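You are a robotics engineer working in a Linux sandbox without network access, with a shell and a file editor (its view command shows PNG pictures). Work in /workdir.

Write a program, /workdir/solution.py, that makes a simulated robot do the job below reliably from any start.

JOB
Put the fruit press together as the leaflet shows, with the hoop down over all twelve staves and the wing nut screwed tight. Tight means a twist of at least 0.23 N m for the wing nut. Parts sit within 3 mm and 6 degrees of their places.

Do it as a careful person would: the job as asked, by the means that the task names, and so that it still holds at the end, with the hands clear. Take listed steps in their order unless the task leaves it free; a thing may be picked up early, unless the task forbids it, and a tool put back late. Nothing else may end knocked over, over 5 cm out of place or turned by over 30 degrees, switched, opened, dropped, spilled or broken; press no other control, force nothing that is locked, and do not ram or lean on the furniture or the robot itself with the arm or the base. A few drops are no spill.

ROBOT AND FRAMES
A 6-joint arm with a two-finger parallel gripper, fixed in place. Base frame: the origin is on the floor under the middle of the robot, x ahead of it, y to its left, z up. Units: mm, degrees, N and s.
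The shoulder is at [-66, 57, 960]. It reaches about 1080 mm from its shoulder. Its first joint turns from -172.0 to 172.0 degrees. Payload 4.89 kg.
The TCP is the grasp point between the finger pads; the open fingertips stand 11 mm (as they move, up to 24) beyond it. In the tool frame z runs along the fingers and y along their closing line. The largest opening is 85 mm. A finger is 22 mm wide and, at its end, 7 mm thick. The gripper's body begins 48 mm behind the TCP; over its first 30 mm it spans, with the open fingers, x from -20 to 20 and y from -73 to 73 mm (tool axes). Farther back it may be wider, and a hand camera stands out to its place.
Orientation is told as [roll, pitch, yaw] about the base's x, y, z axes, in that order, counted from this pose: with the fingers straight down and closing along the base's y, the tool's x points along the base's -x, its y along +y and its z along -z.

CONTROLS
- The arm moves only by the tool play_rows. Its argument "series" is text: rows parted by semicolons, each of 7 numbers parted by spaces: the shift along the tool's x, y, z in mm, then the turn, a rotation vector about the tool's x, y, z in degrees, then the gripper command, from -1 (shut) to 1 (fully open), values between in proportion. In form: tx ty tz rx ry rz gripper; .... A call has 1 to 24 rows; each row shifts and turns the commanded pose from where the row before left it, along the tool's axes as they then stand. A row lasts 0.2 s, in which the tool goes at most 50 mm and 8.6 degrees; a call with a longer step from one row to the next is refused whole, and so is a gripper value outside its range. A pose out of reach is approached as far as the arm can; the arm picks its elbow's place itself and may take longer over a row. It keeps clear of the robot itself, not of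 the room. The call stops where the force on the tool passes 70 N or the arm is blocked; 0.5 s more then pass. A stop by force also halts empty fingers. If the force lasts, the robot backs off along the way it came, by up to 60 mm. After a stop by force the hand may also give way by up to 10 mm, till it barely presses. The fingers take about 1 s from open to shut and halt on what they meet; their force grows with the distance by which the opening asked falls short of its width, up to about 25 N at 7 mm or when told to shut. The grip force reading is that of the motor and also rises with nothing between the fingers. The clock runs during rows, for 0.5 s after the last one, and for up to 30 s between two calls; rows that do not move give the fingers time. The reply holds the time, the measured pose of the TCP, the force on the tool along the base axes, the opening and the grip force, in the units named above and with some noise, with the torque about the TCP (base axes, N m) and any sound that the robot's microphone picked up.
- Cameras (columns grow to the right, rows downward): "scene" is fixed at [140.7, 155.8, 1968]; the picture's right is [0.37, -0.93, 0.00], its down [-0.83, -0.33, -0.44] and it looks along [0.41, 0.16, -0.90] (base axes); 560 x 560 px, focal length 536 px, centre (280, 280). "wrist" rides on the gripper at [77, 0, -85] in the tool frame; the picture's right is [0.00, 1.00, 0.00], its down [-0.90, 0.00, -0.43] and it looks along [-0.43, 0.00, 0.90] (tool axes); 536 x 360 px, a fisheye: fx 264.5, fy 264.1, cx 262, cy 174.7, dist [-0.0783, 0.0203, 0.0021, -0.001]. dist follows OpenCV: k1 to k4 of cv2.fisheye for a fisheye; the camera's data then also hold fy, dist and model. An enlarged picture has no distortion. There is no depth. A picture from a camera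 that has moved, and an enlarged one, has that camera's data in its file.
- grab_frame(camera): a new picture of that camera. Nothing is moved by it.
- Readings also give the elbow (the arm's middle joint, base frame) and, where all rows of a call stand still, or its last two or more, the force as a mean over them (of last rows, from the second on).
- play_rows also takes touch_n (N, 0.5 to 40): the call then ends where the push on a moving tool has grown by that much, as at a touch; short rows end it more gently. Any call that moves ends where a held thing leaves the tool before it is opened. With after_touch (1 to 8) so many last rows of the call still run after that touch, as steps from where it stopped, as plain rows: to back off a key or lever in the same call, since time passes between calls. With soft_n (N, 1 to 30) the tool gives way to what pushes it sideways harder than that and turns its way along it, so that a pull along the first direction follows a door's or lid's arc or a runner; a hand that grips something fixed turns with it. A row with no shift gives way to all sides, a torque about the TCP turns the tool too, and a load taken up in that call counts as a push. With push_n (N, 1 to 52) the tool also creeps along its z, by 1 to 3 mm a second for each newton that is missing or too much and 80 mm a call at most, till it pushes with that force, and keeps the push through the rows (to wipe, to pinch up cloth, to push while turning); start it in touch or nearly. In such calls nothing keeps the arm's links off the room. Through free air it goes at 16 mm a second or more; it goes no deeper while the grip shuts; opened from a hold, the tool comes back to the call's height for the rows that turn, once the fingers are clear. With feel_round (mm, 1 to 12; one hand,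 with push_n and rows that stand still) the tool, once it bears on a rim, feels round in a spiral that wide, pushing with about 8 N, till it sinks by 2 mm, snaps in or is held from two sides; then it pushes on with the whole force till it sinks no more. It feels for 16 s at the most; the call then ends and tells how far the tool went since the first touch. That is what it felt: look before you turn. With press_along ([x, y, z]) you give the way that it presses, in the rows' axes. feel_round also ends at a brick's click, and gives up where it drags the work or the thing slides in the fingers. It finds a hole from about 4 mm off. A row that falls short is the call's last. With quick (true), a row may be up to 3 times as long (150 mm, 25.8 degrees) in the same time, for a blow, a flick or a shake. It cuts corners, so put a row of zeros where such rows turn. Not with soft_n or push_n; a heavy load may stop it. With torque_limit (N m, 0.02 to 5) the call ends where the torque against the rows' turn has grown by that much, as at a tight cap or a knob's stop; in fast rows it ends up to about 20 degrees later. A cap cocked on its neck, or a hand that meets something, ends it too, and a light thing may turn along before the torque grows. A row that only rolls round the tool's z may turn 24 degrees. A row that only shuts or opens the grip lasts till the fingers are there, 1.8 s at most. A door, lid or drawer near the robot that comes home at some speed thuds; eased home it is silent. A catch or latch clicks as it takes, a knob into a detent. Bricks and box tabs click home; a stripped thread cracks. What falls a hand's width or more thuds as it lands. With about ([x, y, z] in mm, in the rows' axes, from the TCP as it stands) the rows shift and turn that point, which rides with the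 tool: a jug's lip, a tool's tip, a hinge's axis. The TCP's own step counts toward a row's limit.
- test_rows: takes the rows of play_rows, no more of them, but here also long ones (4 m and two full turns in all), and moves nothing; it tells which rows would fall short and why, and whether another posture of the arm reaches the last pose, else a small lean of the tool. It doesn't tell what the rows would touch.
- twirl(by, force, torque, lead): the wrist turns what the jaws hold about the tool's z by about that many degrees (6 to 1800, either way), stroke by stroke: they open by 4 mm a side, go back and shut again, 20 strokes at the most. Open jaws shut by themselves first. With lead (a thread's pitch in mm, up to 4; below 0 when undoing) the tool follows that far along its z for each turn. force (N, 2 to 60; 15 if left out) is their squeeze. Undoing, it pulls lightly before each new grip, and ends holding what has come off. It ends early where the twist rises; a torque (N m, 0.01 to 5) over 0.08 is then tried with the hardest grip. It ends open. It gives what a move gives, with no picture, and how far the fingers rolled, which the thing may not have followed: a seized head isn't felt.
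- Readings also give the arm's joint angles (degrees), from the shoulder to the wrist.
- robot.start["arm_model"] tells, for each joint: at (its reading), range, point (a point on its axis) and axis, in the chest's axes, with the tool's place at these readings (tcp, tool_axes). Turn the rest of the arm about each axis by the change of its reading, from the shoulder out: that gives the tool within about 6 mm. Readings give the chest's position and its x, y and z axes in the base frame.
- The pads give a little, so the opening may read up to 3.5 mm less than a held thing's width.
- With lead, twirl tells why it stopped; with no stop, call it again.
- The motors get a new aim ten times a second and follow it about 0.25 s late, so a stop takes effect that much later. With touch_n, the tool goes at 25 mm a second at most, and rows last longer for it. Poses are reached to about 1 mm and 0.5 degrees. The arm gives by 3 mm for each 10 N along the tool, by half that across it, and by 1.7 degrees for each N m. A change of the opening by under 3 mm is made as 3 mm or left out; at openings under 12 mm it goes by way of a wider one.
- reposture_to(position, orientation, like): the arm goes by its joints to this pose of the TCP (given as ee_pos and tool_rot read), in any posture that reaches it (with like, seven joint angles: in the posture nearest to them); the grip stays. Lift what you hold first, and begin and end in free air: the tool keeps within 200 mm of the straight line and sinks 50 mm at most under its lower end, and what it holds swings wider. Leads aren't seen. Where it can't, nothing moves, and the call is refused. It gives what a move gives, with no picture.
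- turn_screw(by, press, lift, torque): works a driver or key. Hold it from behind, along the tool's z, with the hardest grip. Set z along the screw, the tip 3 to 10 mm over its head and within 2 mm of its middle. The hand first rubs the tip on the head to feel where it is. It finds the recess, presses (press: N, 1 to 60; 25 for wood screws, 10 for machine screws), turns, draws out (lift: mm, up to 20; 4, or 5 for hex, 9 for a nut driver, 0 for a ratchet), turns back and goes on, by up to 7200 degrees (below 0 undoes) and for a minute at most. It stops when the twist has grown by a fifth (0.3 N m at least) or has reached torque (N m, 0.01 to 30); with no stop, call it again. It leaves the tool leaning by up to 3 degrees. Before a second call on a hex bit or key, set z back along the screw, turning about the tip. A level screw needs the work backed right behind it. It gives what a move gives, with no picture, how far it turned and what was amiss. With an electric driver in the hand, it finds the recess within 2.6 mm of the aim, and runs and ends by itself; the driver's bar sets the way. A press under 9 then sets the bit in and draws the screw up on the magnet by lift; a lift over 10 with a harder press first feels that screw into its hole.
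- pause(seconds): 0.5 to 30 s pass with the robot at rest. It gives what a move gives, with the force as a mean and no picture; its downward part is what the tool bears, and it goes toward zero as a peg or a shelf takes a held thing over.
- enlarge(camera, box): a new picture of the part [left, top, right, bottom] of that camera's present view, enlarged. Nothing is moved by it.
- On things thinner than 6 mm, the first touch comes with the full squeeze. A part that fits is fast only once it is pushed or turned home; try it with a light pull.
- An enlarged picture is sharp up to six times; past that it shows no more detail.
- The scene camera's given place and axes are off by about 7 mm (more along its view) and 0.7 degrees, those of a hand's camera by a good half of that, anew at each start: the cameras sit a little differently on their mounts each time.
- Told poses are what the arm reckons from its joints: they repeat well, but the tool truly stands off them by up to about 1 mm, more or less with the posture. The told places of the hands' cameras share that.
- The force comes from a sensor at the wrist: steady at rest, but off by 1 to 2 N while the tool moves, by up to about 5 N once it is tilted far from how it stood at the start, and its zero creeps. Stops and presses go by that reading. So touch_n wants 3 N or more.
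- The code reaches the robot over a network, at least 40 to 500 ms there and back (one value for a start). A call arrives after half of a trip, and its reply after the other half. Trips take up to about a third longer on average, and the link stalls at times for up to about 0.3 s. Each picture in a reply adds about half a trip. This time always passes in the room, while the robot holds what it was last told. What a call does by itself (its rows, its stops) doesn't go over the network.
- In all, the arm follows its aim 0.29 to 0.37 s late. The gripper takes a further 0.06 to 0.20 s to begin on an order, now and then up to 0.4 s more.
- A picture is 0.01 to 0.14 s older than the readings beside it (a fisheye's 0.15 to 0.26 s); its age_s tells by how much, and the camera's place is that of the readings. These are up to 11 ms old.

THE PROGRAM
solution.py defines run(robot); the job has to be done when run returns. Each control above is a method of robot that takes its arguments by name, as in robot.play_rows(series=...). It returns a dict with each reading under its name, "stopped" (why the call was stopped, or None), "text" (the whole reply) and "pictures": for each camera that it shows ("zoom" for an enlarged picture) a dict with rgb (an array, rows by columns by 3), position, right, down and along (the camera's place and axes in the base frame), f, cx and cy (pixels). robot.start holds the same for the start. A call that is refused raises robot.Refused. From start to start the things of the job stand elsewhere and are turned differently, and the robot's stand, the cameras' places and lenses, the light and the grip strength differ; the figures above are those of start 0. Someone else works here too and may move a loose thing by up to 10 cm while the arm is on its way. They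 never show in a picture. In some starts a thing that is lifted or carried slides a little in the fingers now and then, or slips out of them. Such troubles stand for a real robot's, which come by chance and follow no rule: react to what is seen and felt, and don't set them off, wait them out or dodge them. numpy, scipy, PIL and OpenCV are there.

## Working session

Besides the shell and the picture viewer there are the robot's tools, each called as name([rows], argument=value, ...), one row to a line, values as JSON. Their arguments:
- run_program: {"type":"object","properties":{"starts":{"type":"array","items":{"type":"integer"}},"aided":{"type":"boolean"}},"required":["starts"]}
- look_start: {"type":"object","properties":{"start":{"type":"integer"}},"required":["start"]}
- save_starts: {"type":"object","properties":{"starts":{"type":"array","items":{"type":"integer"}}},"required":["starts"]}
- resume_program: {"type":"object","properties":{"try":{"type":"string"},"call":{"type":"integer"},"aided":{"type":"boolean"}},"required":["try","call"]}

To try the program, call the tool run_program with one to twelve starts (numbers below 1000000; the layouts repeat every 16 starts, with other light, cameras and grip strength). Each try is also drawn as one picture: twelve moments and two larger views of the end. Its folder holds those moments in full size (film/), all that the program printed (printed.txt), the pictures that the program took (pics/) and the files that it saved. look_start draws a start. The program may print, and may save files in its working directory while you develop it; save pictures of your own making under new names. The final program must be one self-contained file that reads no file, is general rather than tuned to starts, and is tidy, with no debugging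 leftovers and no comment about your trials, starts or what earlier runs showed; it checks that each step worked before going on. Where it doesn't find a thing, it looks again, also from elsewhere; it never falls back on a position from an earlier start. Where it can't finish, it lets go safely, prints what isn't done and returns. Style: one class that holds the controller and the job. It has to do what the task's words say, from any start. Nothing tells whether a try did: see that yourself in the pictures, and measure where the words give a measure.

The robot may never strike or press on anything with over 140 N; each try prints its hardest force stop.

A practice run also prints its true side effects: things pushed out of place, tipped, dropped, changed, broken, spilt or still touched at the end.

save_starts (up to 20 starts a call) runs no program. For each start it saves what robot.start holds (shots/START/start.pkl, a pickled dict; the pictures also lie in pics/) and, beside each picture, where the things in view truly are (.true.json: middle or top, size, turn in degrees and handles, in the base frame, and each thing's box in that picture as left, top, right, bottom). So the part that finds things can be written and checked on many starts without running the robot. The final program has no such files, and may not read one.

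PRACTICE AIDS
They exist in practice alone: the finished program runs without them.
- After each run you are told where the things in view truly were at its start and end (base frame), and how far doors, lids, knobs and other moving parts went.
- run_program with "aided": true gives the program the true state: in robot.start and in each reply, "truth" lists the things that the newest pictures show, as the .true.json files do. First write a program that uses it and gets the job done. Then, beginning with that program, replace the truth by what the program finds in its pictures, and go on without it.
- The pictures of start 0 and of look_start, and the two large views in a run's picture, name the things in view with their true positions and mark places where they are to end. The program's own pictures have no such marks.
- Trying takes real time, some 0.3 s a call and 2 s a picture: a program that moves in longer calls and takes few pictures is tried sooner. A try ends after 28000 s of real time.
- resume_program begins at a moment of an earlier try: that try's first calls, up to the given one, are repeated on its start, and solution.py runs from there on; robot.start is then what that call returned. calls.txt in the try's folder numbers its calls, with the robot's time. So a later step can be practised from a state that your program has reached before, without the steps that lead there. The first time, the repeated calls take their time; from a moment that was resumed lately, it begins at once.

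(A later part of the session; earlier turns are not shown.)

```bash
cd /workdir; sed -n 521,1028p src/b_robot.py
```

```text
    def admit(self, parts, least):
        """Notes the best of these finds as far as they are missing and can lie where they seem to."""
        for part in sorted(parts, key=lambda part: 0.05 * len(self.failed_on(part)) - part.score):
            if (part.score > least and self.missing(part.kind) and len(self.failed_on(part)) < 7
                    and not any(overlap(other, part) for other in self.loose)
                    and self.rests(part, self.bodies() + self.leaflet if part.stray else ())):
                self.loose.append(part)

    def take_stock(self, views, kinds):
        """Searches the views for parts of these kinds that stand on the table or on a board, and
        notes those that two views bear out. A single kind is searched for more keenly."""
        press, found, keen = self.press_bodies(), [], len(kinds) == 1
        for kind in kinds:
            guesses = [loose_part(kind, pose, score) for view in views for score, pose in scan(
                view, kind, view.spot, view.half, self.level + np.array([0, BOARD]), YAWS.get(kind, (0.0,)),
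                count=24 if keen else 6) if score > (0.28 if keen else 0.38) and apart(pose, self.pan) > 100]
            tried = []
            for guess in sorted(guesses, key=lambda guess: -guess.score):
                showing = [view for view in views if len(outline(view, kind, guess.pose, press)[0]) > 15
                           and apart(frame(view.spot), guess.pose) < 1.2 * view.half]
                taken = any(part.score > 0.55 and overlap(part, guess) for part in found + self.loose)
                if len(showing) > 1 and not taken and len(tried) < 40 and all(
                        apart(guess.pose, pose) > 5 for pose in tried):
                    tried.append(guess.pose)
                    guess.score, guess.pose = self.refit(showing, kind, guess.pose, press)
                    found.append(guess)
        self.admit(found, LIKELY)

    def sweep(self, forward, swing):
        """Views of the table to both sides of the pan."""
        spots = [self.pan[:3, 3] + [forward - 20, side, 0] for side in np.arange(-440, 500, 155)]
        if self.tool[1, 3] > self.pan[1, 3]:
            spots.reverse()
        return [self.view_of(spot, 240, 400, 5, swing) for spot in spots]

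    def find_rack(self, views):
        """The pose of the rack, found by the staves that stand in it, or None."""
        self.take_stock(views, ["stave"])
        staves, self.loose = [part.pose for part in self.loose], []
        if len(staves) < 6:
            return None
        inner = min(staves, key=lambda pose: sum(apart(pose, other) for other in staves))
        options = []
        for slot in RACK_SLOTS:
            score, rack = refine(views, "rack", upright(np.r_[inner[:2, 3], self.level + BOARD] - slot),
                                 [1.5, 1.5, 0, 0, 0, 0.7], tries=1)
            filled = sum(apart(rack @ frame(place), pose) < 5 for place in RACK_SLOTS for pose in staves)
            options.append((score + 0.02 * filled, rack))
        score, rack = max(options, key=lambda option: option[0])
        return rack if score > 0.45 else None

    def survey(self):
        """Finds the rack, the board, the leaflet and the table's edges, which go with it, and the parts."""
        for stand in ((0, 0), (60, 40), (-60, -40)):
            views = self.sweep(*stand)
            rack = self.find_rack(views)
            if rack is not None:
                break
        else:
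            raise Stuck("the rack of staves was not found")
        self.boards = [loose_part("rack", rack), loose_part("board", rack @ frame([0, -580, 0]))]
        self.table = [(rack, [(-181, 900, -750, 900, -100, -BOARD)])]
        self.leaflet = [wall(rack @ frame([147, -301, -BOARD]), 30, 211, 300)]
        keep_shoulder_off(self.arm, rack[0, 3] - 202)
        self.loose = [loose_part("stave", rack @ upright(slot, 90)) for slot in RACK_SLOTS]
        self.take_stock(views, list(filter(self.missing, SHAPES)))

    def hunt(self, place):
        """Looks from all round at a place where parts may have been moved or have fallen."""
        self.hunts += 1
        spot, swing = np.r_[place[:2], self.level + 20], wrap(23 * self.hunts, 60)
        views = [self.view_of(spot, 200, 380, slant, swing + veer)
                 for slant, veer in ((30, -80), (30, 0), (0, 0), (30, 80))]
        if apart(self.pan, frame(spot)) < 200 and not self.track_pan(views[2]):
            self.refind_pan()
        for board in self.boards:
            score, pose = refine(views, board.kind, board.pose, [3, 3, 0, 0, 0, 1], self.bodies(board))
            if score > LIKELY and apart(board.pose, frame(spot)) < 200:
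                board.pose = pose
        self.forget(*(part for part in self.loose
                      if apart(part.pose, frame(spot)) < 170 and not self.remeasure(part, views)))
        if self.missing("stave"):
            found = find_staves(views, spot - [230, 230, 24], spot + [230, 230, 180], self.bodies() + self.leaflet)
            self.admit([loose_part("stave", pose if pose[2, 2] > 0 else pose @ overturned("stave"), score, True)
                        for score, pose in found], SEEN)
        for kind in filter(self.missing, SHAPES):
            self.take_stock(views, [kind])

    def search(self, kind):
        """The known loose parts of this kind. While there is none, it hunts ever more widely."""
        for forward in (0, 110, -70):
            for place in [*self.spills[::-1], *self.pan[:3, 3] + [(forward, y, 0) for y in (200, -200, 0, 400, -400)]]:
                if self.known(kind):
                    return self.known(kind)
                self.hunt(place)
        raise Stuck(f"no {kind} was found")

    def review(self, part):
        """Looks at a part and at its neighbours, and searches for those that have moved. Returns
        the view if the part is where it was."""
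        view = self.view_of(middle_of(part), 110 if part.kind == "stave" else 190, 330)
        near = [other for other in self.loose if other is part or (
            other.kind != "stave" and not other.stray and apart(other.pose, part.pose) < view.half)]
        gone = [other for other in near if not self.remeasure(other, [view])]
        if apart(self.pan, part.pose) < view.half + 40 and not self.track_pan(view):
            self.refind_pan()
        self.lose(*gone)
        return view if any(other is part for other in self.loose) else None

    def lose(self, *parts):
        """Gives up what is known of these parts, and looks for them anew."""
        self.forget(*parts)
        for part in parts:
            self.failures.append((middle_of(part), self.aim))
            if self.missing(part.kind):
                self.hunt(middle_of(part))

    # ------------------------------------------------------------------------------ picking

    def room(self, tool, opening, bodies, floor):
        """How far the hand and the wrist stay from the bodies; minus infinity if the arm does not
        reach the pose, or the fingers would go below the floor."""
        hand = carry(tool, hand_skin(opening))
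        angles = posture(self.arm, tool) if hand[:, 2].min() > floor - 1 else None
        if angles is None:
            return -np.inf
        bodies = [body for body in bodies if apart(body[0], tool) < 380] + self.leaflet
        wrist, back = wrist_points(self.arm, angles), hand[hand_skin(opening)[:, 2] < -50]
        return min(distance(bodies, hand).min(), back[:, 2].min() - floor,
                   min(distance(bodies, wrist).min(), wrist[:, 2].min() - floor) - 58)

    def awkwardness(self, start, goal, opening, bodies, floor):
        """Small for a way down with room around it, on which the hand comes from the robot's side."""
        room = np.inf
        for pose in [goal, *steps_between(goal, start, 50, 8)]:
            room = room if room == -np.inf else min(room, self.room(pose, opening, bodies, floor))
        return CRAMPED * (room < -1) + 3 * max(0, 18 - room) + 0.1 * (180 - lean_of(goal)) \
            + 0.06 * abs(wrap(yaw_of(goal) - 0.7 * polar(self.arm, goal[:3, 3])[1]))

    def obstacles(self, part):
        """What the hand has to keep off when it takes this part, and the level on which that lies.
        What stands behind the leaflet's line is not known, so the hand stays before it."""
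        points = surface(part.kind, part.pose)
        floor = points[:, 2].min()
        line = max(self.leaflet[0][0][0, 3] + 3, points[:, 0].max() + 8)
        behind = wall(frame([line, part.pose[1, 3], self.level]), 20, 2000, 600)
        return self.bodies(part) + [behind] + (self.slabs() if floor < self.level + 4 else []), floor

    def rate(self, part, grips):
        """The grips that the arm can take on the part and their costs, best first. Grips like
        those that have failed on it count as worse."""
        bodies, floor = self.obstacles(part)
        options = []
        for grip in grips:
            goal = part.pose @ grip.pose
            if abs(goal[2, 1]) < 0.57 and lean_of(goal) > 120:
                alike = sum((np.abs(np.diag(goal.T @ tool))[1:3] > [0.9, 0.98]).sum() for tool in self.failed_on(part))
                cost = self.awkwardness(hover(part, grip), goal, grip.opening, bodies, floor)
                options.append((cost + 50 * alike + 15 * (grip.opening - grip.width < 10), grip))
        return sorted((option for option in options if option[0] < np.inf), key=lambda option: option[0])

    def take(self, part, grips, views=()):
        """Goes over the part, measures it from there and grasps it by the first of the grips that
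        the arm reaches; tells whether it is in the hand."""
        self.opening = grips[0].opening if grips else OPEN
        chosen = self.travel([hover(part, grip), part.pose @ grip.pose] for grip in grips)
        if chosen is not None:
            before, model = part.pose, SHAPES[part.kind]
            view = self.look(middle_of(part), max(model.radius, model.height / 2) + 20)
            if self.remeasure(part, [*views, view]) and (
                    not self.showing([view], part) or support([view], part.kind, part.pose, self.bodies(part)) > LIKELY):
                if np.linalg.norm(turn_vector(before[:3, :3].T @ part.pose[:3, :3])) > 12:
                    return False
                if self.grasp(part, grips[chosen]):
                    return True
        self.lose(part)
        return False

    def grasp(self, part, grip):
        """Comes down on the part, grips and lifts it; tells whether it is in the hand."""
        goal, start = part.pose @ grip.pose, hover(part, grip)
        self.opening = grip.opening
        self.go(start)
        if not self.go(goal, touch_n=5) and self.tool[2, 3] < goal[2, 3] + 4:
            self.go(shifted(self.aim, [0, 0, 2]))
        if self.tool[2, 3] < goal[2, 3] + 6.5:
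            self.set_jaws(0)
            if abs(self.width - grip.width + 1) < 3.5:
                taken = inverse(self.tool) @ part.pose
                taken = taken if taken[2, 2] < 0 else taken @ overturned(part.kind)
                self.held = SimpleNamespace(kind=part.kind, pose=taken, taken=taken, width=self.width, grip=grip)
                self.forget(part)
                if self.go(start, touch_n=12 if fallen(part) else 40):
                    return True
                self.held = None
            self.set_jaws(grip.opening)
        self.go(start, stride=12)
        return False

    def roomier(self, part):
        """The shift that slides a part over the table to where it has most room around and above
        it, or None if that gains little."""
        bodies, floor = self.obstacles(part)

        def gaps(shift):
            return [gap_around(loose_part(part.kind, shifted(part.pose, shift + [0, 0, z])), bodies + self.leaflet)
                    for z in (0, 25, 50)]

        here = gaps(np.zeros(3))
        best, merit = None, min(here) + 5
        for angle in range(0, 360, 15) if floor < self.level + BOARD + 4 else ():
            for length in range(8, 130, 8):
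                shift = turn([0, 0, angle]) @ [length, 0, 0]
                there, below = gaps(shift), np.r_[(middle_of(part) + shift)[:2], self.level - 45]
                if there[0] < min(here[0], 0) - 1.5:
                    break
                if min(*there, 40) - 0.05 * length > merit and distance(self.table, below) < -35:
                    best, merit = shift, min(*there, 40) - 0.05 * length
        return best

    def drag(self, part):
        """Slides a lying stave to where it has more room, with the shut fingertips pressing on it.
        Tells whether there was a way to."""
        shift, (bodies, floor), options = self.roomier(part), self.obstacles(part), []
        if shift is None:
            return False
        for along, grip in product((52, 30, 75, 10, 95), grips(0, 0, 0, (0, 25, -25), range(0, 360, 30))):
            point = carry(part.pose, [0, 0, along])
            column = point + np.arange(0, 30, 0.5)[:, None] * [0, 0, 1]
            top = column[distance([(part.pose, [STAVE])], column) < 0.5][-1]
            start = shifted(grip.pose, top)
            cost = max(self.awkwardness(shifted(pose, [0, 0, 100]), pose, 0, bodies, floor)
                       for pose in (start, shifted(start, shift)))
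            options.append((cost + abs(along - 52) / 2, start))
        starts = [start for cost, start in sorted(options, key=lambda option: option[0]) if cost < CRAMPED]
        self.opening = 0
        chosen = self.travel([shifted(start, [0, 0, 100]), start, shifted(start, shift)] for start in starts)
        if chosen is None:
            return False
        start = starts[chosen]
        if self.go(shifted(start, [0, 0, 5]), touch_n=5):
            self.go(shifted(start, [0, 0, -5]), touch_n=4)
            self.play([self.aim] * 2 + steps_between(self.aim, shifted(self.aim, shift), 6, 8),
                      push_n=6, press_along=list(-self.aim[2, :3]))
        self.aim = self.tool
        self.go(shifted(self.aim, [0, 0, 100]), stride=20)
        return True

    def stand_up(self, part):
        """Stands a fallen stave up, or first drags it to where it can be gripped."""
        options = self.rate(part, righting_grips())
        cramped = not options or options[0][0] > CRAMPED
        if cramped != len(self.failed_on(part)) % 2 and self.drag(part):
            self.lose(part)
        elif self.take(part, [grip for cost, grip in options if cost < CRAMPED + 130]):
            self.set_down()

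    def set_down(self):
        """Stands the held part on a free place of a board."""
        held, bodies = self.held, self.bodies()
        rack, board = (board.pose for board in self.boards)
        spots = [carry(board, [x, y, 0]) for x in range(-100, 101, 25) for y in range(-90, 91, 30)]
        spots += [carry(rack, [x, -128, 0]) for x in range(-100, 101, 50)]
        spots.sort(key=lambda spot: abs(polar(self.arm, spot)[0] - 500) / 8
                   - min(gap_around(loose_part(held.kind, frame(spot)), bodies), 50))
        options = []
        for (rank, spot), yaw in product(enumerate(spots[:8]), range(0, 360, 30)):
            goal = upright(spot, yaw) @ inverse(held.pose)
            cost = self.awkwardness(shifted(goal, [0, 0, 45]), goal, held.grip.opening, bodies, spot[2])
            options.append((cost + 2 * rank, goal))
        goals = [goal for _, goal in sorted(options, key=lambda option: option[0])]
        chosen = self.travel([shifted(goal, [0, 0, 45]), goal] for goal in goals)
        if chosen is None:
            raise Stuck(f"the {held.kind} cannot be set down")
        if self.go(shifted(goals[chosen], [0, 0, 6]), touch_n=5):
            self.play([shifted(goals[chosen], [0, 0, z]) for z in np.arange(5, -16, -1.5)], touch_n=4)
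        pose = self.tool @ held.pose
        self.release()
        self.loose.append(loose_part(held.kind, upright(pose[:3, 3], yaw_of(pose))))

    def pick(self, step):
        """Takes up a loose part for this step. Stray ones come first, as they may be in the way."""
        for _ in range(40):
            part = min(self.search(step.kind), key=lambda part: (
                len(self.failed_on(part)) // 3, not part.stray, part.score < SEEN - 0.04,
                polar(self.arm, part.pose[:3, 3])[0]))
            if fallen(part):
                self.stand_up(part)
                continue
            views = [] if part.stray else [self.review(part)]
            if None not in views and self.take(part, [grip for _, grip in self.rate(part, step.grips)], views):
                return
        raise Stuck(f"the {step.name} could not be taken up")

    # ------------------------------------------------------------------------------ placing

    def over_seat(self, step, yaw, z):
        """The tool's pose that holds the part upright over its seat, with its underside at z."""
        return self.pan @ upright([*step.seat[:2, 3], z], yaw) @ inverse(self.held.pose)

    def bring(self, step):
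        """Takes the held part over its seat, turned so that the hand has most room. Returns the
        part's yaw on the pan, or None."""
        bodies, seat = self.bodies()[len(self.seated) + 1:], step.seat[2, 3]
        yaws = yaw_of(step.seat) + np.array([0, 180]) if step.kind == "stave" else np.arange(0, 360, 15)
        yaws = sorted(yaws, key=lambda yaw: self.awkwardness(
            *(self.over_seat(step, yaw, z) for z in (step.entry + 20, seat)),
            self.held.grip.opening, bodies, self.level))
        chosen = self.travel([self.over_seat(step, yaw, z) for z in (SPINDLE_TOP + 25, seat - 15)] for yaw in yaws)
        return None if chosen is None else yaws[chosen]

    def measure_held(self):
        """Measures how the part lies in the fingers, through which it may have slid."""
        kind, pose = self.held.kind, self.tool @ self.held.taken
        height = SHAPES[kind].height
        view = self.look(carry(pose, [0, 0, height / 2 - 5]), max(SHAPES[kind].radius, height / 2) + 20)
        spread = {"stave": [0.4, 0.7, 2, 0.5, 1, 0.5], "hoop": [1.5, 1, 2, 2, 2, 0],
                  "nut": [1.5, 0.7, 2, 1, 2, 3]}.get(kind, [1.5, 0.7, 2, 0.7, 2, 0])
        pivot = carry(inverse(pose) @ self.tool, [0, 0, 15])
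        score, pose = max((refine([view], kind.replace("stave", "held stave"), shifted(pose, [0, 0, -slide]),
                                  spread, self.press_bodies(), pivot)
                           for slide in range(0, 29 if height > 50 else 15, 7)), key=lambda option: option[0])
        if score > LIKELY:
            self.held.pose = inverse(self.tool) @ pose

    def measure_pan(self, step):
        """Measures the pan from where the hand stands; tells whether it was where it had been."""
        return self.track_pan(self.look(carry(self.pan, [*step.seat[:2, 3] / 2, SOCKET_TOP]), 110))

    def rise(self, step, pose):
        """How far a part with this pose stands over the place where it should come to rest."""
        return pose[2, 3] - self.pan[2, 3] - step.rest

    def lower(self, step, yaw, offset):
        """Lowers the held part by touch, slowly through its entry, at an offset along the hand's
        level axes; tells whether it went in."""
        aside = turn([0, 0, yaw_of(self.aim)])[:, :2] @ offset
        heights = [*np.arange(4, -4, -1.0) + step.entry, *np.linspace(step.entry - 4, step.rest - 15, 8)]
        poses = [shifted(self.over_seat(step, yaw, z), aside) for z in heights]
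        if self.go(shifted(poses[0], [0, 0, 8]), poses[0], touch_n=6):
            self.play(poses, touch_n=5)
        depth, gap = step.entry - step.rest, self.rise(step, self.tool @ self.held.pose)
        if 2.5 < gap < depth - 6:
            self.go(poses[-1], touch_n=12)
        return self.rise(step, self.tool @ self.held.pose) < np.clip(depth - 8, 4, 10)

    def place(self, step):
        """Sets the held part on its seat. Where it catches, it is lifted, measured anew and tried
        a little aside; the aim for the next stave learns from that. Tells whether it got there."""
        is_stave = step.kind == "stave"
        for probe in PROBES:
            yaw = self.bring(step)
            if yaw is None:
                continue
            self.measure_held()
            if not self.measure_pan(step):
                self.refind_pan()
            elif self.lower(step, yaw, self.stave_aim + 1.3 * probe if is_stave else 2.2 * probe):
                self.stave_aim += 0.35 * np.sign(probe) * is_stave
                return True
        return False

    def release(self, opening=None):
        opening, self.held = opening or self.held.grip.width + 10, None
        self.set_jaws(opening)
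        self.go(shifted(self.aim, [0, 0, 25]), stride=12)

    def locate(self, step):
        """Looks at the press; returns the step's part if it is on or over its seat, else None."""
        slant, rises, yaws, spread = 20, (0, 12), [0], [0.5, 0.5, 3, 0, 0, 0]
        if step.kind == "stave":
            slant, rises, spread = 40, [0], [0.5, 0.5, 0.3, 0.8, 0.8, 0]
        elif step.kind == "hoop":
            spread[3:5] = 2, 2
        elif step.kind == "nut":
            yaws, spread[5] = range(0, 180, 20), 4
        for swing in (0, 70, -70):
            view = self.view_of(carry(self.pan, [0, 0, 100]), 125, 300, slant, swing)
            if not self.track_pan(view):
                view = self.refind_pan()
            others = self.press_bodies()[:len(self.seated)]
            score, pose = max((refine([view], step.kind, self.pan @ step.seat @ upright([0, 0, rise], yaw),
                                      spread, others) for rise, yaw in product(rises, yaws)),
                              key=lambda option: option[0])
            if score > SEEN:
                return loose_part(step.kind, pose, score, True)
        return None

    def fit_in(self, step):
        """Brings a part to the step's seat and checks that it is there; the nut only to the thread.
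        Returns the part's pose."""
        for _ in range(10):
            with suppress(Slipped):
                self.pick(step)
                if not self.place(step):
                    self.set_down()
                    continue
                self.release()
            place = self.tool[:3, 3]
            self.seated.append(step)
            part = self.locate(step)
            if part and self.rise(step, part.pose) < 4:
                return part.pose
            self.seated.pop()
            if part:
                self.loose.append(part)
            else:
                self.spills.append(place)
                self.hunt(place)
        raise Stuck(f"the {step.name} could not be seated")

    # ----------------------------------------------------------------------------- the nut

    def roll(self, angle, stride, lead=0.0, **options):
        """Screws the hand along its own axis, clockwise from above if the angle is positive."""
        angles = np.linspace(0, angle, int(np.ceil(abs(angle) / stride)) + 1)[1:]
        return self.play([self.aim @ upright([0, 0, lead * done / 360], done) for done in angles], **options)

    def true_up(self, position):
        """Takes the free hand to this position; side loads draw the commanded pose off its aim."""
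        goal = frame(position, self.aim[:3, :3])
        if np.linalg.norm(self.tool[:3, 3] - position) > 1.2 or abs(wrap(yaw_of(self.tool) - yaw_of(goal))) > 1.2:
            self.aim = self.tool
            self.go(goal)

    def spin(self, start, first_turn):
        """Turns the gripped nut on by half turns; tells whether it has met resistance."""
        for angle in [first_turn] + [180] * 7:
            if not self.roll(angle, 20, lead=4, torque_limit=0.12):
                return True
            self.set_jaws(80)
            self.roll(-180, 23, lead=4)
            self.true_up(start[:3, 3])
            self.set_jaws(0)
        return False

    def twist(self, idle, span):
        """Turns the gripped nut slowly on, the fingers coming to bear on its wings; tells whether
        it got tight within this span."""
        while span > 0:
            lack = TIGHT - (self.moment[2] - idle)
            if lack < 0:
                return True
            angle = np.clip(1.5 + lack / 0.08, 2, 6)
            self.roll(angle, 2)
            span -= angle
        return False

    def tighten(self, step, nut):
        """Screws the nut down and twists it tight."""
        last_yaw = polar(self.arm, nut[:3, 3])[1] - 75
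        snug = False
        for _ in range(10):
            down = self.rise(step, nut) < -5.5
            first_turn = (yaw_of(nut) - last_yaw) % 180
            grip = step.grips[0]
            start = upright([*self.pan[:2, 3], self.level + step.seat[2, 3] + 4], last_yaw + first_turn) @ grip.pose
            self.opening = grip.opening
            if self.travel([[shifted(start, [0, 0, 45])]]) is None:
                continue
            if self.go(start, touch_n=5):
                self.true_up(start[:3, 3])
            idle = self.moment[2]
            self.set_jaws(0)
            tight = False
            if snug and down:
                tight = self.twist(idle, first_turn + 90)
            elif snug:
                self.roll(first_turn - 210, 20, torque_limit=0.3)
                snug = False
            else:
                snug = self.spin(start, first_turn + 1)
            self.release(grip.opening + 10)
            seen = self.locate(step)
            if seen is None:
                raise Stuck("the wing nut is no longer to be seen on the spindle")
            nut = seen.pose
            if tight and self.rise(step, nut) < -5.5:
                return
        raise Stuck("the wing nut did not get tight")

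    # ----------------------------------------------------------------------------- the job

    def withdraw(self):
        """Puts down what is still held, and takes the open hand up and clear of the press."""
        with suppress(Slipped, Stuck, self.robot.Refused):
            if self.held:
                self.set_down()
        self.held, self.opening = None, min(max(self.width, self.opening), OPEN)
        self.go(shifted(self.overhead(self.aim), [0, 0, 30]))

    def assemble(self):
        try:
            if self.pan is None:
                self.find_pan()
                self.survey()
            for step in self.steps[len(self.seated):]:
                pose = self.fit_in(step)
            self.tighten(self.steps[-1], pose)
            print("The press is assembled and its wing nut is tight.")
        except (Stuck, self.robot.Refused) as trouble:
            undone = [step.name for step in self.steps[len(self.seated):]] + ["tightening the wing nut"]
            print(f"Stopped: {trouble}. Not done: {', '.join(undone)}.")
        self.withdraw()


def run(robot):
    FruitPress(robot).assemble()
```

```bash
cd /workdir; cat src/dev.py; cat work/ell.py; cat work/t22.py work/inject.py work/inj_a.py work/build.py work/sum.sh
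```

```text
# ======================================================================= DEV ONLY
import pickle, time, traceback
_say = print
_trace = open('trace.txt', 'w')
def print(*a):
    _say(*a, file=_trace, flush=True)
    if str(a[0]).startswith(('The press', 'Stopped', 'Traceback', 'END', 'STUCK', 'ALL DONE')): _say(*a)
np.set_printoptions(suppress=True, precision=1, linewidth=200)


def short(v):
    if isinstance(v, np.ndarray) and v.shape == (4, 4):
        lean = lean_of(v)
        return f"<{v[0,3]:.1f},{v[1,3]:.1f},{v[2,3]:.1f} y{yaw_of(v):.1f} l{min(lean,180-lean):.1f}>"
    if isinstance(v, SimpleNamespace):
        if hasattr(v, 'rgb'): return f"view{getattr(v,'n','')}"
        if hasattr(v, 'name'): return v.name
        if hasattr(v, 'kind'): return f"{v.kind}{short(v.pose)}" + (f"s{v.score:.2f}" if hasattr(v, 'score') else '')
        return 'ns'
    if isinstance(v, (float, np.floating)): return f"{v:.2f}"
    if isinstance(v, (list, tuple)):
        return '[' + ','.join(short(x) for x in v[:6]) + (',..' if len(v) > 6 else '') + ']'
    return str(v)[:60]


class Spy:
    def __init__(s, robot): s.r = robot; s.start = robot.start; s.Refused = robot.Refused; s.n = 0; s.last = robot.start; s.t = 0
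    def __getattr__(s, name):
        def call(**kw):
            s.n += 1
            r = getattr(s.r, name)(**kw); s.last = r; s.t = r.get('time', s.t)
            if any(w in r['text'] for w in ('sound', 'hear', 'thud', 'click', 'crack', 'left the')): print('      TEXT', [l for l in r['text'].split('\n') if any(w in l for w in ('sound', 'hear', 'thud', 'click', 'crack', 'left the'))])
            if name == 'test_rows' and 'would fall short' in r: print('      SHORT', r['text'][:110])
            if name == 'play_rows' and any(w in r['text'] for w in ('out of reach', 'leant')): print('      REACH', [l[:150] for l in r['text'].split('\n') if 'reach' in l or 'leant' in l])
            if (r.get('stopped') and 'as much as was asked' not in r['stopped']) or name in ('twirl',):
                print(f"      #{s.n} {name} stopped={str(r.get('stopped')).replace('the force on the tool changed by as much as was asked','TOUCH').split('; the commanded pose now')[0]}", {k: v for k, v in r.items() if not k.startswith('stopped') and k not in ('stopped','text','time','ee_pos','tool_rot','force','moment','gripper_width','gripper_force','joint angles','elbow','pictures','chest position','chest axes','truth',"joints allow a turn about the tool's z of")})
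            return r
        return call


class Dev(FruitPress):
    def __init__(s, robot):
        s.depth = 0; s.log = []; s.t0 = time.time()
        super().__init__(Spy(robot))
    def play(s, poses, **o):
        ok = super().play(poses, **o)
        e = inverse(s.tool) @ poses[-1]
        if VERBOSE or not ok or 'torque_limit' in o or (len(s.seated) == 20 and not s.held):
            print('  ' * s.depth + f"#{s.robot.n} t{s.robot.t:.0f} play{o if o else ''} n{len(poses)} ok={ok} {short(s.tool)} err{s.tool[:3,3]-poses[-1][:3,3]}{turn_vector(e[:3,:3])} F{s.force} M[{s.moment[0]:.2f} {s.moment[1]:.2f} {s.moment[2]:.2f}] w{s.width}")
        return ok
    def travel(s, plans):
        r = super().travel(plans)
        if r != 0: print('  ' * s.depth + f'#{s.robot.n} travel = {r}')
        s.j1 = min(getattr(s, 'j1', 99), s.angles[0])
        return r
    def rate(s, part, grips):
        t = time.time(); r = super().rate(part, grips)
        if r:
            g = r[0][1]
            print('  ' * s.depth + f'#{s.robot.n} rate {short(part)} n{len(r)} cost {r[0][0]:.0f} w{g.width} o{g.opening} {short(part.pose @ g.pose)} room {s.room(part.pose @ g.pose, g.opening, *s.obstacles(part)):.1f} {time.time()-t:.1f}s')
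        else: print('  ' * s.depth + f'#{s.robot.n} rate {short(part)} NONE')
        return r
    def remeasure(s, part, views):
        before = part.pose; r = super().remeasure(part, views)
        if not r or part.stray or not hasattr(views[-1], 'spot'): print('  ' * s.depth + f"remeasure {part.kind} {short(before)} -> {short(part.pose)} = {r} near {support(views[-1:], part.kind, part.pose, s.bodies(part)):.2f} view{views[-1].n}")
        return r
    def admit(s, parts, least):
        n = len(s.loose); super().admit(parts, least)
        print('  ' * s.depth + '  admit', ' '.join(short(p) for p in s.loose[n:]), '| of', [round(p.score, 2) for p in sorted(parts, key=lambda p: -p.score)[:6]] if n else '')
    def forget(s, *parts):
        if parts and not s.held: print('  ' * s.depth + '  forget', ' '.join(short(p) for p in parts))
        super().forget(*parts)
    def look(s, point, radius):
        v = super().look(point, radius); v.n = len(s.log)
        ok, jpg = cv2.imencode('.jpg', v.rgb, [cv2.IMWRITE_JPEG_QUALITY, 97, cv2.IMWRITE_JPEG_SAMPLING_FACTOR, cv2.IMWRITE_JPEG_SAMPLING_FACTOR_444])
        s.log.append(dict(png=jpg, told=v.told, f=v.f, centre=v.centre, tool=s.tool, width=s.width, mount=s.mount.copy(), point=point, call=s.robot.n, pan=s.pan, held=s.held and (s.held.kind, s.held.pose), nseated=len(s.seated), loose=[(p.kind, p.pose) for p in s.loose], boards=[b.pose for b in s.boards]))
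        return v
    def state(s):
        st = {k: v for k, v in s.__dict__.items() if k not in ('robot', 'log', 'lens', 'depth', 't0', 'steps')}
        st['seated'] = [0] * len(s.seated)
        return st


def traced_method(name):
    inner = getattr(FruitPress, name)
    def method(s, *a, **k):
        if name in CHECKPOINTS:
            pickle.dump(s.state(), open(f'state_{s.robot.n:04d}.pkl', 'wb'))
        if name in HEADS: print('  ' * s.depth + f"#{s.robot.n} t{s.robot.t:.0f} real{time.time()-s.t0:.0f} > {name}({','.join(short(x) for x in a)})")
        s.depth += 1; before = s.held and s.held.pose; n0 = len(LAST)
        try: r = inner(s, *a, **k)
        finally: s.depth -= 1
        print('  ' * s.depth + f"#{s.robot.n} {name}({','.join(short(x) for x in a[:3])}) = {short(r)}" + (f"  pan{short(s.pan)} mount{np.round(s.mount,2).tolist()}" if name == 'calibrate' else '') + (f"  pan{short(s.pan)} s{short(LAST[n0:])}" if name == 'track_pan' else '') + (f" s{short(LAST[n0:])} moved{short(inverse(before) @ s.held.pose)}{turn_vector((inverse(before) @ s.held.pose)[:3,:3])} w{s.width}" if name == 'measure_held' and s.held else '') + (f" gap{s.rise(a[0], s.tool @ s.held.pose):.1f}" if name == 'lower' and s.held else '') + (f" s{max(LAST[-{'nut':18,'stave':1}.get(a[0].kind,2):]):.2f} rel{short(inverse(s.pan @ a[0].seat) @ r.pose)}" if name == 'locate' and r is not None else '') + (f" Mz{s.moment[2]:.2f} {short(s.tool)}" if name in ('twist', 'spin') else '') + (f" w{s.width}" if name == 'grasp' else ''))
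        return r
    return method


LAST = [0]
_refine = refine
def refine(*a, **k):
    r = _refine(*a, **k); LAST.append(r[0])
    return r
VERBOSE = False
CHECKPOINTS = ('fit_in', 'place', 'tighten')
HEADS = ('fit_in', 'tighten', 'hunt', 'set_down')
QUIET = ('note', 'play', 'go', 'set_jaws', 'within_reach', 'overhead', 'travel', 'look', 'vantages', 'route', 'view_of', 'bodies', 'press_bodies', 'refit', 'room', 'survey', 'seat_of', 'over_seat', 'gap', 'hiding_pan', 'awkwardness', 'measure_pan', 'obstacles', 'rate', 'remeasure', 'admit', 'forget', 'missing', 'refuted', 'search', 'take_stock', 'release', 'rise', 'roll', 'assemble', 'slabs', 'rests', 'showing', 'known', 'failed_on', 'sweep', 'lose', 'take')
for _name, _f in list(vars(FruitPress).items()):
    if callable(_f) and not _name.startswith('_') and _name not in QUIET:
        setattr(Dev, _name, traced_method(_name))
RESUME = None
MAIN = lambda d: d.assemble()
#EXTRA#


def run(robot):
    if RESUME is not None:
        st = pickle.loads(RESUME)
        d = Dev.__new__(Dev); d.depth = 0; d.log = []; d.t0 = time.time(); d.__dict__.update(st)
        d.robot = Spy(robot); d.robot.n = RESUME_CALL
        d.lens = make_view(robot.grab_frame(camera='wrist')['pictures']['wrist']); d.robot.n += 1
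        d.steps = leaflet(); d.seated = d.steps[:len(d.seated)]
    else:
        d = Dev(robot)
    try:
        MAIN(d)
    except Exception:
        print(traceback.format_exc())
    finally:
        print('END real', time.time() - d.t0, 'sim', d.robot.t, 'calls', d.robot.n, 'pics', len(d.log), 'min j1', getattr(d, 'j1', None))
        pickle.dump(d.log, open('log.pkl', 'wb'))
def ellipse_points(ellipses):
    """Pixels round each ellipse (x, y, width, height, angle), and the normals there."""
    around = np.exp(2j * np.pi * np.arange(40) / 40)
    x, y, width, height, angle = np.array(ellipses, float).reshape(-1, 5).T[..., None]
    spin = np.exp(1j * np.radians(angle))
    pixels = x + 1j * y + spin * (width * around.real + 1j * height * around.imag) / 2
    normals = spin * (height * around.real + 1j * width * around.imag)
    return np.dstack([pixels.real, pixels.imag]), unit(np.dstack([normals.real, normals.imag]))


def fit_ellipse(pixels):
    (x, y), (width, height), angle = cv2.fitEllipseDirect(pixels.astype(np.float32))
    return np.nan_to_num([x, y, width, height, angle])


def find_ellipses(view, count=60):
    """The ellipses that the picture's curved edges bear out best."""
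    def best(ellipses, count):
        pixels, normals = ellipse_points(ellipses)
        scores = ((sample(view.field, pixels) * doubled(normals)).sum(2) * in_picture(view, pixels)).mean(1)
        kept = []
        for i in np.argsort(-scores):
            if len(kept) < count and (np.abs(ellipses[kept, :4] - ellipses[i, :4]).max(1) > 3).all():
                kept.append(i)
        return ellipses[kept]

    def snapped(ellipse):
        for reach in (4, 3, 2):
            pixels, normals = (values[0] for values in ellipse_points(ellipse))
            offset, found = nearest_edges(view, pixels, normals, reach)
            found &= (sample(view.field, pixels + offset[:, None] * normals) * doubled(normals)).sum(1) > 0.3
            if found.sum() > 12:
                ellipse = fit_ellipse((pixels + offset[:, None] * normals)[found])
        return ellipse

    edges = cv2.Canny(np.clip(view.image, 0, 255).astype(np.uint8), 14, 30, L2gradient=True)
    arcs = [chain[first:first + size, 0] for chain in cv2.findContours(edges, cv2.RETR_LIST, cv2.CHAIN_APPROX_NONE)[0]
            for size in (30, 50, 80, 130, 210) for first in range(0, len(chain) - size, size // 4)]
    ellipses = np.array([fit_ellipse(arc) for arc in arcs]).reshape(-1, 5)
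    ellipses = ellipses[(ellipses[:, 2] > 0.25 * ellipses[:, 3]) & (ellipses[:, 3] > 28) & (ellipses[:, 3] < 330)]
    return best(np.array([snapped(ellipse) for ellipse in best(ellipses, 5 * count)]).reshape(-1, 5), count)


def circles_behind(view, ellipse):
    """The two circles of radius 1 that look like this ellipse: their middles, from the camera, and axes."""
    x, y, width, height, angle = ellipse
    to_unit = np.diag([2 / width, 2 / height, 1]) @ turn([0, 0, -angle]) @ np.array(
        [[view.f, 0, view.centre[0] - x], [0, view.f, view.centre[1] - y], [0, 0, 1]])
    (low, mid, high), axes = np.linalg.eigh(to_unit.T @ np.diag([1, 1, -1]) @ to_unit)
    ahead = view.pose[:3, :3] @ axes[:, 0] * np.sign(axes[2, 0]) * np.sqrt((mid - low) / (high - low))
    aside = view.pose[:3, :3] @ axes[:, 2] * np.sqrt((high - mid) / (high - low))
    return [((high * ahead + side * low * aside) / np.sqrt(-low * high), -ahead - side * aside) for side in (-1, 1)]


def find_rounds(views, kind, low, high, others):
    """The supports and poses of round parts that lie any way between these corners, best first."""
    rows = fixed_outline(kind)
    weights = 1 / np.sqrt(np.bincount(rows[:, 6].astype(int))[rows[:, 6].astype(int)])
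    pivot = np.array([0, 0, SHAPES[kind].height / 2])
    guesses = []
    for view in views:
        circles = [circle for ellipse in find_ellipses(view) for circle in circles_behind(view, ellipse)]
        for (middle, axis), (r, z) in product(circles, [circle for circle in SHAPES[kind].circles if circle[0] > 11]):
            places = view.pose[:3, 3] + r * middle * np.arange(0.93, 1.07, 0.005)[:, None]
            if ((places[14] > low) & (places[14] < high)).all():
                along = Rotation.align_vectors([axis * np.sign(z)], [[0, 0, 1]])[0].as_matrix()
                for yaw in YAWS.get(kind, [0]):
                    rotation = along @ turn([0, 0, yaw])
                    points = places[:, None] + (rows[:, :3] - [0, 0, z]) @ rotation.T
                    scores = better_part([np.average(agreement(other, points, rows[:, 3:6] @ rotation.T), 1, weights) for other in views])
                    guesses.append((scores.max(), frame(places[scores.argmax()], rotation) @ frame([0, 0, -z])))
    found = [refine(views, kind, pose, [1.5, 1.5, 1.5, 4, 4, 4 * (kind in YAWS)], others, pivot, 1)
             for _, pose in distinct(guesses, pivot, 4)[:10]]
    return distinct(found, pivot, 9)


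def distinct(options, pivot, gap):
    """The best of these scores and poses whose pivots lie apart by the gap, best first."""
    kept = []
    for score, pose in sorted(options, key=lambda option: -option[0]):
        if all(np.linalg.norm((pose - other) @ [*pivot, 1]) > gap for _, other in kept):
            kept.append((score, pose))
    return kept
from off2 import *
SHAPES['strainer'].circles+=[(50.4,-0.1)]; SHAPES['ram'].circles+=[(49.4,-0.1),(7,-0.1)]
exec(open('ell.py').read())
ims=[]
for kind in sys.argv[1].split(','):
    for dd in sorted(glob.glob('/workdir/runs/028_*')):
        C=pickle.load(open(dd+'/cases.pkl','rb')); L=pickle.load(open(dd+'/log.pkl','rb'))
        for c in C:
            if c['kind']==kind and (not c['found'] or len(sys.argv)>3):
                d=offline(L[c['views'][3]+0]); d.pan=L[min(c['views'][3]+1,len(L)-1)]['pan']; d.loose=[loose_part(k,p) for k,p in c['loose']]
                V=views_of(L,c['views'],200); spot=V[0].spot; t=time.time()
                F=find_rounds(V,kind,spot-[230,230,24],spot+[230,230,220],d.bodies())
                F=[(s,p) for s,p in F if not any(q.kind==kind and overlap(q,loose_part(kind,p,s,True)) for q in d.loose)]
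                print(dd[-3:],kind,c['views'][0],'%.0fs'%(time.time()-t),' '.join(f"{s:.2f}[{middle_of(loose_part(kind,p)).round().astype(int)}l{lean_of(p):.0f}]" for s,p in F[:3]),[(x[1],x[2]) for x in c['truth']] if kind!='block' else '',flush=True)
                im=cv2.resize(overlay(V[2],[(kind,p) for s,p in F[:3] if s>.36],1.5),(480,480),interpolation=cv2.INTER_AREA)
                cv2.putText(im,f"{dd[-3:]} {kind} v{c['views'][0]}",(5,18),0,.6,(0,0,255),2); ims.append(im)
mont(ims,sys.argv[2],4)
# deliberate drops during the carry, to practise the recovery
def inject(d, chance, last):
    rng = np.random.default_rng(int(abs(d.tool[0,3]*100)) + SEED)
    bring = d.bring; done = set()
    def dropping(st):
        if st.name not in done and rng.random() < chance.get(st.kind, 0):
            done.add(st.name)
            bodies, seat = d.bodies()[len(d.seated) + 1:], st.seat[2, 3]
            yaws = yaw_of(st.seat) + np.array([0, 180]) if st.kind == 'stave' else np.arange(0, 360, 30)
            yaws = sorted(yaws, key=lambda yaw: d.awkwardness(d.over_seat(st, yaw, st.entry + 20), d.over_seat(st, yaw, seat), d.held.grip.opening, bodies, d.level))
            way = d.route(d.over_seat(st, yaws[0], SPINDLE_TOP + 25))
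            if way:
                poses = []
                for a, b in zip([d.aim, *way], way): poses += steps_between(a, b, 40, 8)
                k = int(rng.integers(0, len(poses)))
                first = max(k - 6, 0)
                if first: d.play(poses[:first])
                tail = poses[k + 1:k + 3] or [poses[k]] * 2
                opening = d.held.grip.opening
                text = series(d.aim, poses[first:k + 1], 0) + '; ' + series(poses[k], tail, opening)
                d.held = None; d.opening = opening
                r = d.robot.play_rows(series=text); d.note(r); d.aim = d.tool if r['stopped'] else tail[-1]
                print(f'#{d.robot.n} DROP', st.name, k, len(poses), short(d.tool), r.get('heard'))
                raise Slipped
        done.add(st.name)
        return bring(st)
    d.bring = dropping
    state = d.state
    d.state = lambda: {k: v for k, v in state().items() if not callable(v)}
    hunt = d.hunt
    def hunting(place):
        hunt(place)
        T = [t for t in d.robot.last.get('truth') or [] if t['tilt'] > 3 or 'stave' not in t['name'] or min(abs(t['centre'][2] - 962), abs(t['centre'][2] - 994)) > 2]
        print('   TRUTH', [(t['name'].split()[-1], t['centre'], t['tilt']) for t in T if t['tilt'] > 3 or ('stave' in t['name']) or d.steps[len(d.seated)].kind in t['name']])
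    d.hunt = hunting
    if d.pan is None:
        d.find_pan(); d.survey()
    try:
        for st in d.steps[len(d.seated):last]: d.fit_in(st)
        print('ALL DONE')
    except Stuck as e: print('STUCK', e)
    d.withdraw()
# deliberate drops during the carry, to practise the recovery
def inject(d, chance, last):
    rng = np.random.default_rng(int(abs(d.tool[0,3]*100)) + SEED)
    bring = d.bring; done = set()
    def dropping(st):
        if st.name not in done and rng.random() < chance.get(st.kind, 0):
            done.add(st.name)
            bodies, seat = d.bodies()[len(d.seated) + 1:], st.seat[2, 3]
            yaws = yaw_of(st.seat) + np.array([0, 180]) if st.kind == 'stave' else np.arange(0, 360, 30)
            yaws = sorted(yaws, key=lambda yaw: d.awkwardness(d.over_seat(st, yaw, st.entry + 20), d.over_seat(st, yaw, seat), d.held.grip.opening, bodies, d.level))
            way = d.route(d.over_seat(st, yaws[0], SPINDLE_TOP + 25))
            if way:
                poses = []
                for a, b in zip([d.aim, *way], way): poses += steps_between(a, b, 40, 8)
                k = int(rng.integers(0, len(poses)))
                first = max(k - 6, 0)
                if first: d.play(poses[:first])
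                tail = poses[k + 1:k + 3] or [poses[k]] * 2
                opening = d.held.grip.opening
                text = series(d.aim, poses[first:k + 1], 0) + '; ' + series(poses[k], tail, opening)
                d.held = None; d.opening = opening
                r = d.robot.play_rows(series=text); d.note(r); d.aim = d.tool if r['stopped'] else tail[-1]
                print(f'#{d.robot.n} DROP', st.name, k, len(poses), short(d.tool), r.get('heard'))
                raise Slipped
        done.add(st.name)
        return bring(st)
    d.bring = dropping
    state = d.state
    d.state = lambda: {k: v for k, v in state().items() if not callable(v)}
    hunt = d.hunt
    def hunting(place):
        hunt(place)
        T = [t for t in d.robot.last.get('truth') or [] if t['tilt'] > 3 or 'stave' not in t['name'] or min(abs(t['centre'][2] - 962), abs(t['centre'][2] - 994)) > 2]
        print('   TRUTH', [(t['name'].split()[-1], t['centre'], t['tilt']) for t in T if t['tilt'] > 3 or ('stave' in t['name']) or d.steps[len(d.seated)].kind in t['name']])
    d.hunt = hunting
    if d.pan is None:
        d.find_pan(); d.survey(dict.fromkeys(step.kind for step in d.steps)); d.note_surroundings()
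    try:
        for st in d.steps[len(d.seated):last]: d.fit_in(st)
        print('ALL DONE')
    except Stuck as e: print('STUCK', e)
    d.withdraw()
SEED=1
MAIN = lambda d: inject(d, {'stave': 0.45}, 14)
"""build.py            -> final solution
   build.py dev [extra.py] [state.pkl] -> dev build"""
import sys,re
s=open('/workdir/src/a_vision.py').read()+open('/workdir/src/b_robot.py').read()
if len(sys.argv)>1:
    extra=''
    for a in sys.argv[2:]:
        if a.endswith('.py'): extra+=open(a).read()+'\n'
        elif a.endswith('.pkl'): extra+=f"RESUME = {open(a,'rb').read()!r}\nRESUME_CALL = {int(re.findall(r'state_(\d+)',a)[0])}\n"
        else: extra+=a+'\n'
    s+=open('/workdir/src/dev.py').read().replace('#EXTRA#',extra)
open('/workdir/solution.py','w').write(s)
compile(s,'solution.py','exec')
#!/bin/bash
# one-screen summary of unusual events in runs
for r in "$@"; do echo "== $r"; grep -E "DROP|STUCK|Stopped|assembled|ALL DONE|Trace|Error|left the|leant|> hunt|admit [a-z]|forget|set_down\(\) =|drag\(|grasp.*False|rate .*NONE|rate [a-z]*<[^ ]* [^ ]* l[1-9][0-9]|= False near|refind_pan|locate.*None|place.*False|twist|spin|END|stopped=" runs/$r/trace.txt | sed -E "s/^ +//; s/,\[ns.*//" | grep -vE "^admit (stave<[^ ]* y[^ ]* l0.0>s0.[0-9]* ){5}|^admit .*ram.*hoop|^admit .*hoop.*ram|^#[0-9]* play_rows stopped=.*torque" | cut -c1-${W:-150} | awk '{k=$0; sub(/^#[0-9]+ /,"",k); if(k!=p) print; p=k}' | head -${N:-40}; done
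```

```bash
cd /workdir; python work/build.py; for r in runs/*/; do for f in $r/printed.txt $r/trace.txt; do [ -f $f ] && grep -n -B3 "left the" $f | grep -E "left the" | head -3 | sed "s|^|$r |" | cut -c1-220; done; done | head -40; cat work/off2.py work/ed.py
```

```text
runs/012_start0/ 124:      #347 play_rows stopped=stopped in row 4: the held thing left the tool; the commanded pose is now the measured one {}
runs/020_start101/ 102:      TEXT ['stopped in row 5: the held thing left the tool; the commanded pose is now the measured one']
runs/020_start101/ 103:      #143 play_rows stopped=stopped in row 5: the held thing left the tool; the commanded pose is now the measured one {'mean force': [-0.36, -1.06, -0.64]}
runs/020_start101/ 128:      TEXT ['stopped in row 4: the held thing left the tool; the commanded pose is now the measured one']
runs/022_start113/ 38:      TEXT ['stopped in row 5: the held thing left the tool; the commanded pose is now the measured one']
runs/022_start113/ 39:      #71 play_rows stopped=stopped in row 5: the held thing left the tool; the commanded pose is now the measured one {'mean force': [-1.23, -0.89, -0.09]}
runs/022_start114/ 164:      TEXT ['heard: thud', 'stopped in row 22: the held thing left the tool; the commanded pose is now the measured one']
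runs/022_start114/ 165:      #211 play_rows stopped=stopped in row 22: the held thing left the tool; the commanded pose is now the measured one {'heard': 'thud'}
runs/023_start10/ 98:      TEXT ['heard: thud', 'stopped in row 14: the held thing left the tool; the commanded pose is now the measured one']
runs/023_start10/ 99:      #137 play_rows stopped=stopped in row 14: the held thing left the tool; the commanded pose is now the measured one {'heard': 'thud'}
runs/023_start13/ 22:      TEXT ['heard: thud', 'stopped in row 7: the held thing left the tool; the commanded pose is now the measured one']
runs/023_start13/ 23:      #53 play_rows stopped=stopped in row 7: the held thing left the tool; the commanded pose is now the measured one {'heard': 'thud'}
runs/024_start202/ 293:      TEXT ['stopped in row 1: the held thing left the tool; the commanded pose is now the measured one']
runs/024_start202/ 294:      #433 play_rows stopped=stopped in row 1: the held thing left the tool; the commanded pose is now the measured one {}
runs/027_start129/ 295:      TEXT ['stopped in row 2: the held thing left the tool; the commanded pose is now the measured one']
runs/027_start129/ 296:      #448 play_rows stopped=stopped in row 2: the held thing left the tool; the commanded pose is now the measured one {}
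runs/027_start129/ 295:      TEXT ['stopped in row 2: the held thing left the tool; the commanded pose is now the measured one']
runs/027_start129/ 296:      #448 play_rows stopped=stopped in row 2: the held thing left the tool; the commanded pose is now the measured one {}
runs/027_start132/ 19:      TEXT ['stopped in row 4: the held thing left the tool; the commanded pose is now the measured one']
runs/027_start132/ 20:      #51 play_rows stopped=stopped in row 4: the held thing left the tool; the commanded pose is now the measured one {}
runs/027_start132/ 19:      TEXT ['stopped in row 4: the held thing left the tool; the commanded pose is now the measured one']
runs/027_start132/ 20:      #51 play_rows stopped=stopped in row 4: the held thing left the tool; the commanded pose is now the measured one {}
runs/028_start307/ 59:      TEXT ['stopped in row 6: the held thing left the tool; the commanded pose is now the measured one']
runs/028_start307/ 60:      #148 play_rows stopped=stopped in row 6: the held thing left the tool; the commanded pose is now the measured one {}
runs/028_start307/ 84:      TEXT ['heard: thud', 'stopped in row 4: the held thing left the tool; the commanded pose is now the measured one']
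runs/028_start315/ 29:      TEXT ['stopped in row 4: the held thing left the tool; the commanded pose is now the measured one']
runs/028_start315/ 30:      #77 play_rows stopped=stopped in row 4: the held thing left the tool; the commanded pose is now the measured one {}
from ov import *
ST=pickle.load(open('/workdir/shots/0/start.pkl','rb'))
class R: start=ST
def offline(l):
    d=FruitPress(R()); d.pan=l['pan']; d.level=l['pan'][2,3]; d.mount=l['mount']; d.tool=l['tool']; return d
def views_of(L,idx,half):
    V=[view(L[i]) for i in idx]
    for v,i in zip(V,idx): v.spot=L[i]['point']; v.half=half
    return V
if __name__=='__main__':
  for run in sys.argv[1:]:
    L=load(run); d=offline(L[13]); V=views_of(L,range(6,13),240); d.sweep=lambda *a: V
    t=time.time(); d.survey()
    print(run,sp(d.boards[0].pose),'%.0fs'%(time.time()-t),[k for k in SHAPES if d.missing(k)],' '.join(f"{p.kind[:3]}{p.score:.2f}z{p.pose[2,3]-d.level:.0f}l{lean_of(p.pose):.0f}g{gap_around(p,d.table+d.slabs()):.1f}" for p in d.loose if p.kind!='stave'))
    old=[(k,p) for k,p in L[13]['loose'] if k!='stave']
    for k,p in old:
        if not any(q.kind==k and np.linalg.norm(q.pose[:3,3]-p[:3,3])<4 for q in d.loose): print('   differs',k,sp(p))
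class Ed:
    def __init__(s,p='/workdir/src/b_robot.py'): s.p=p; s.s=open(p).read()
    def sub(s,old,new,all=False):
        assert s.s.count(old)==1 or (all and s.s.count(old)>0),(s.s.count(old),old)
        s.s=s.s.replace(old,new)
    def between(s,a,b,new):
        i=s.s.index(a); j=s.s.index(b,i+1) if b else len(s.s)
        s.s=s.s[:i]+new+s.s[j:]
    def save(s): open(s.p,'w').write(s.s)
```

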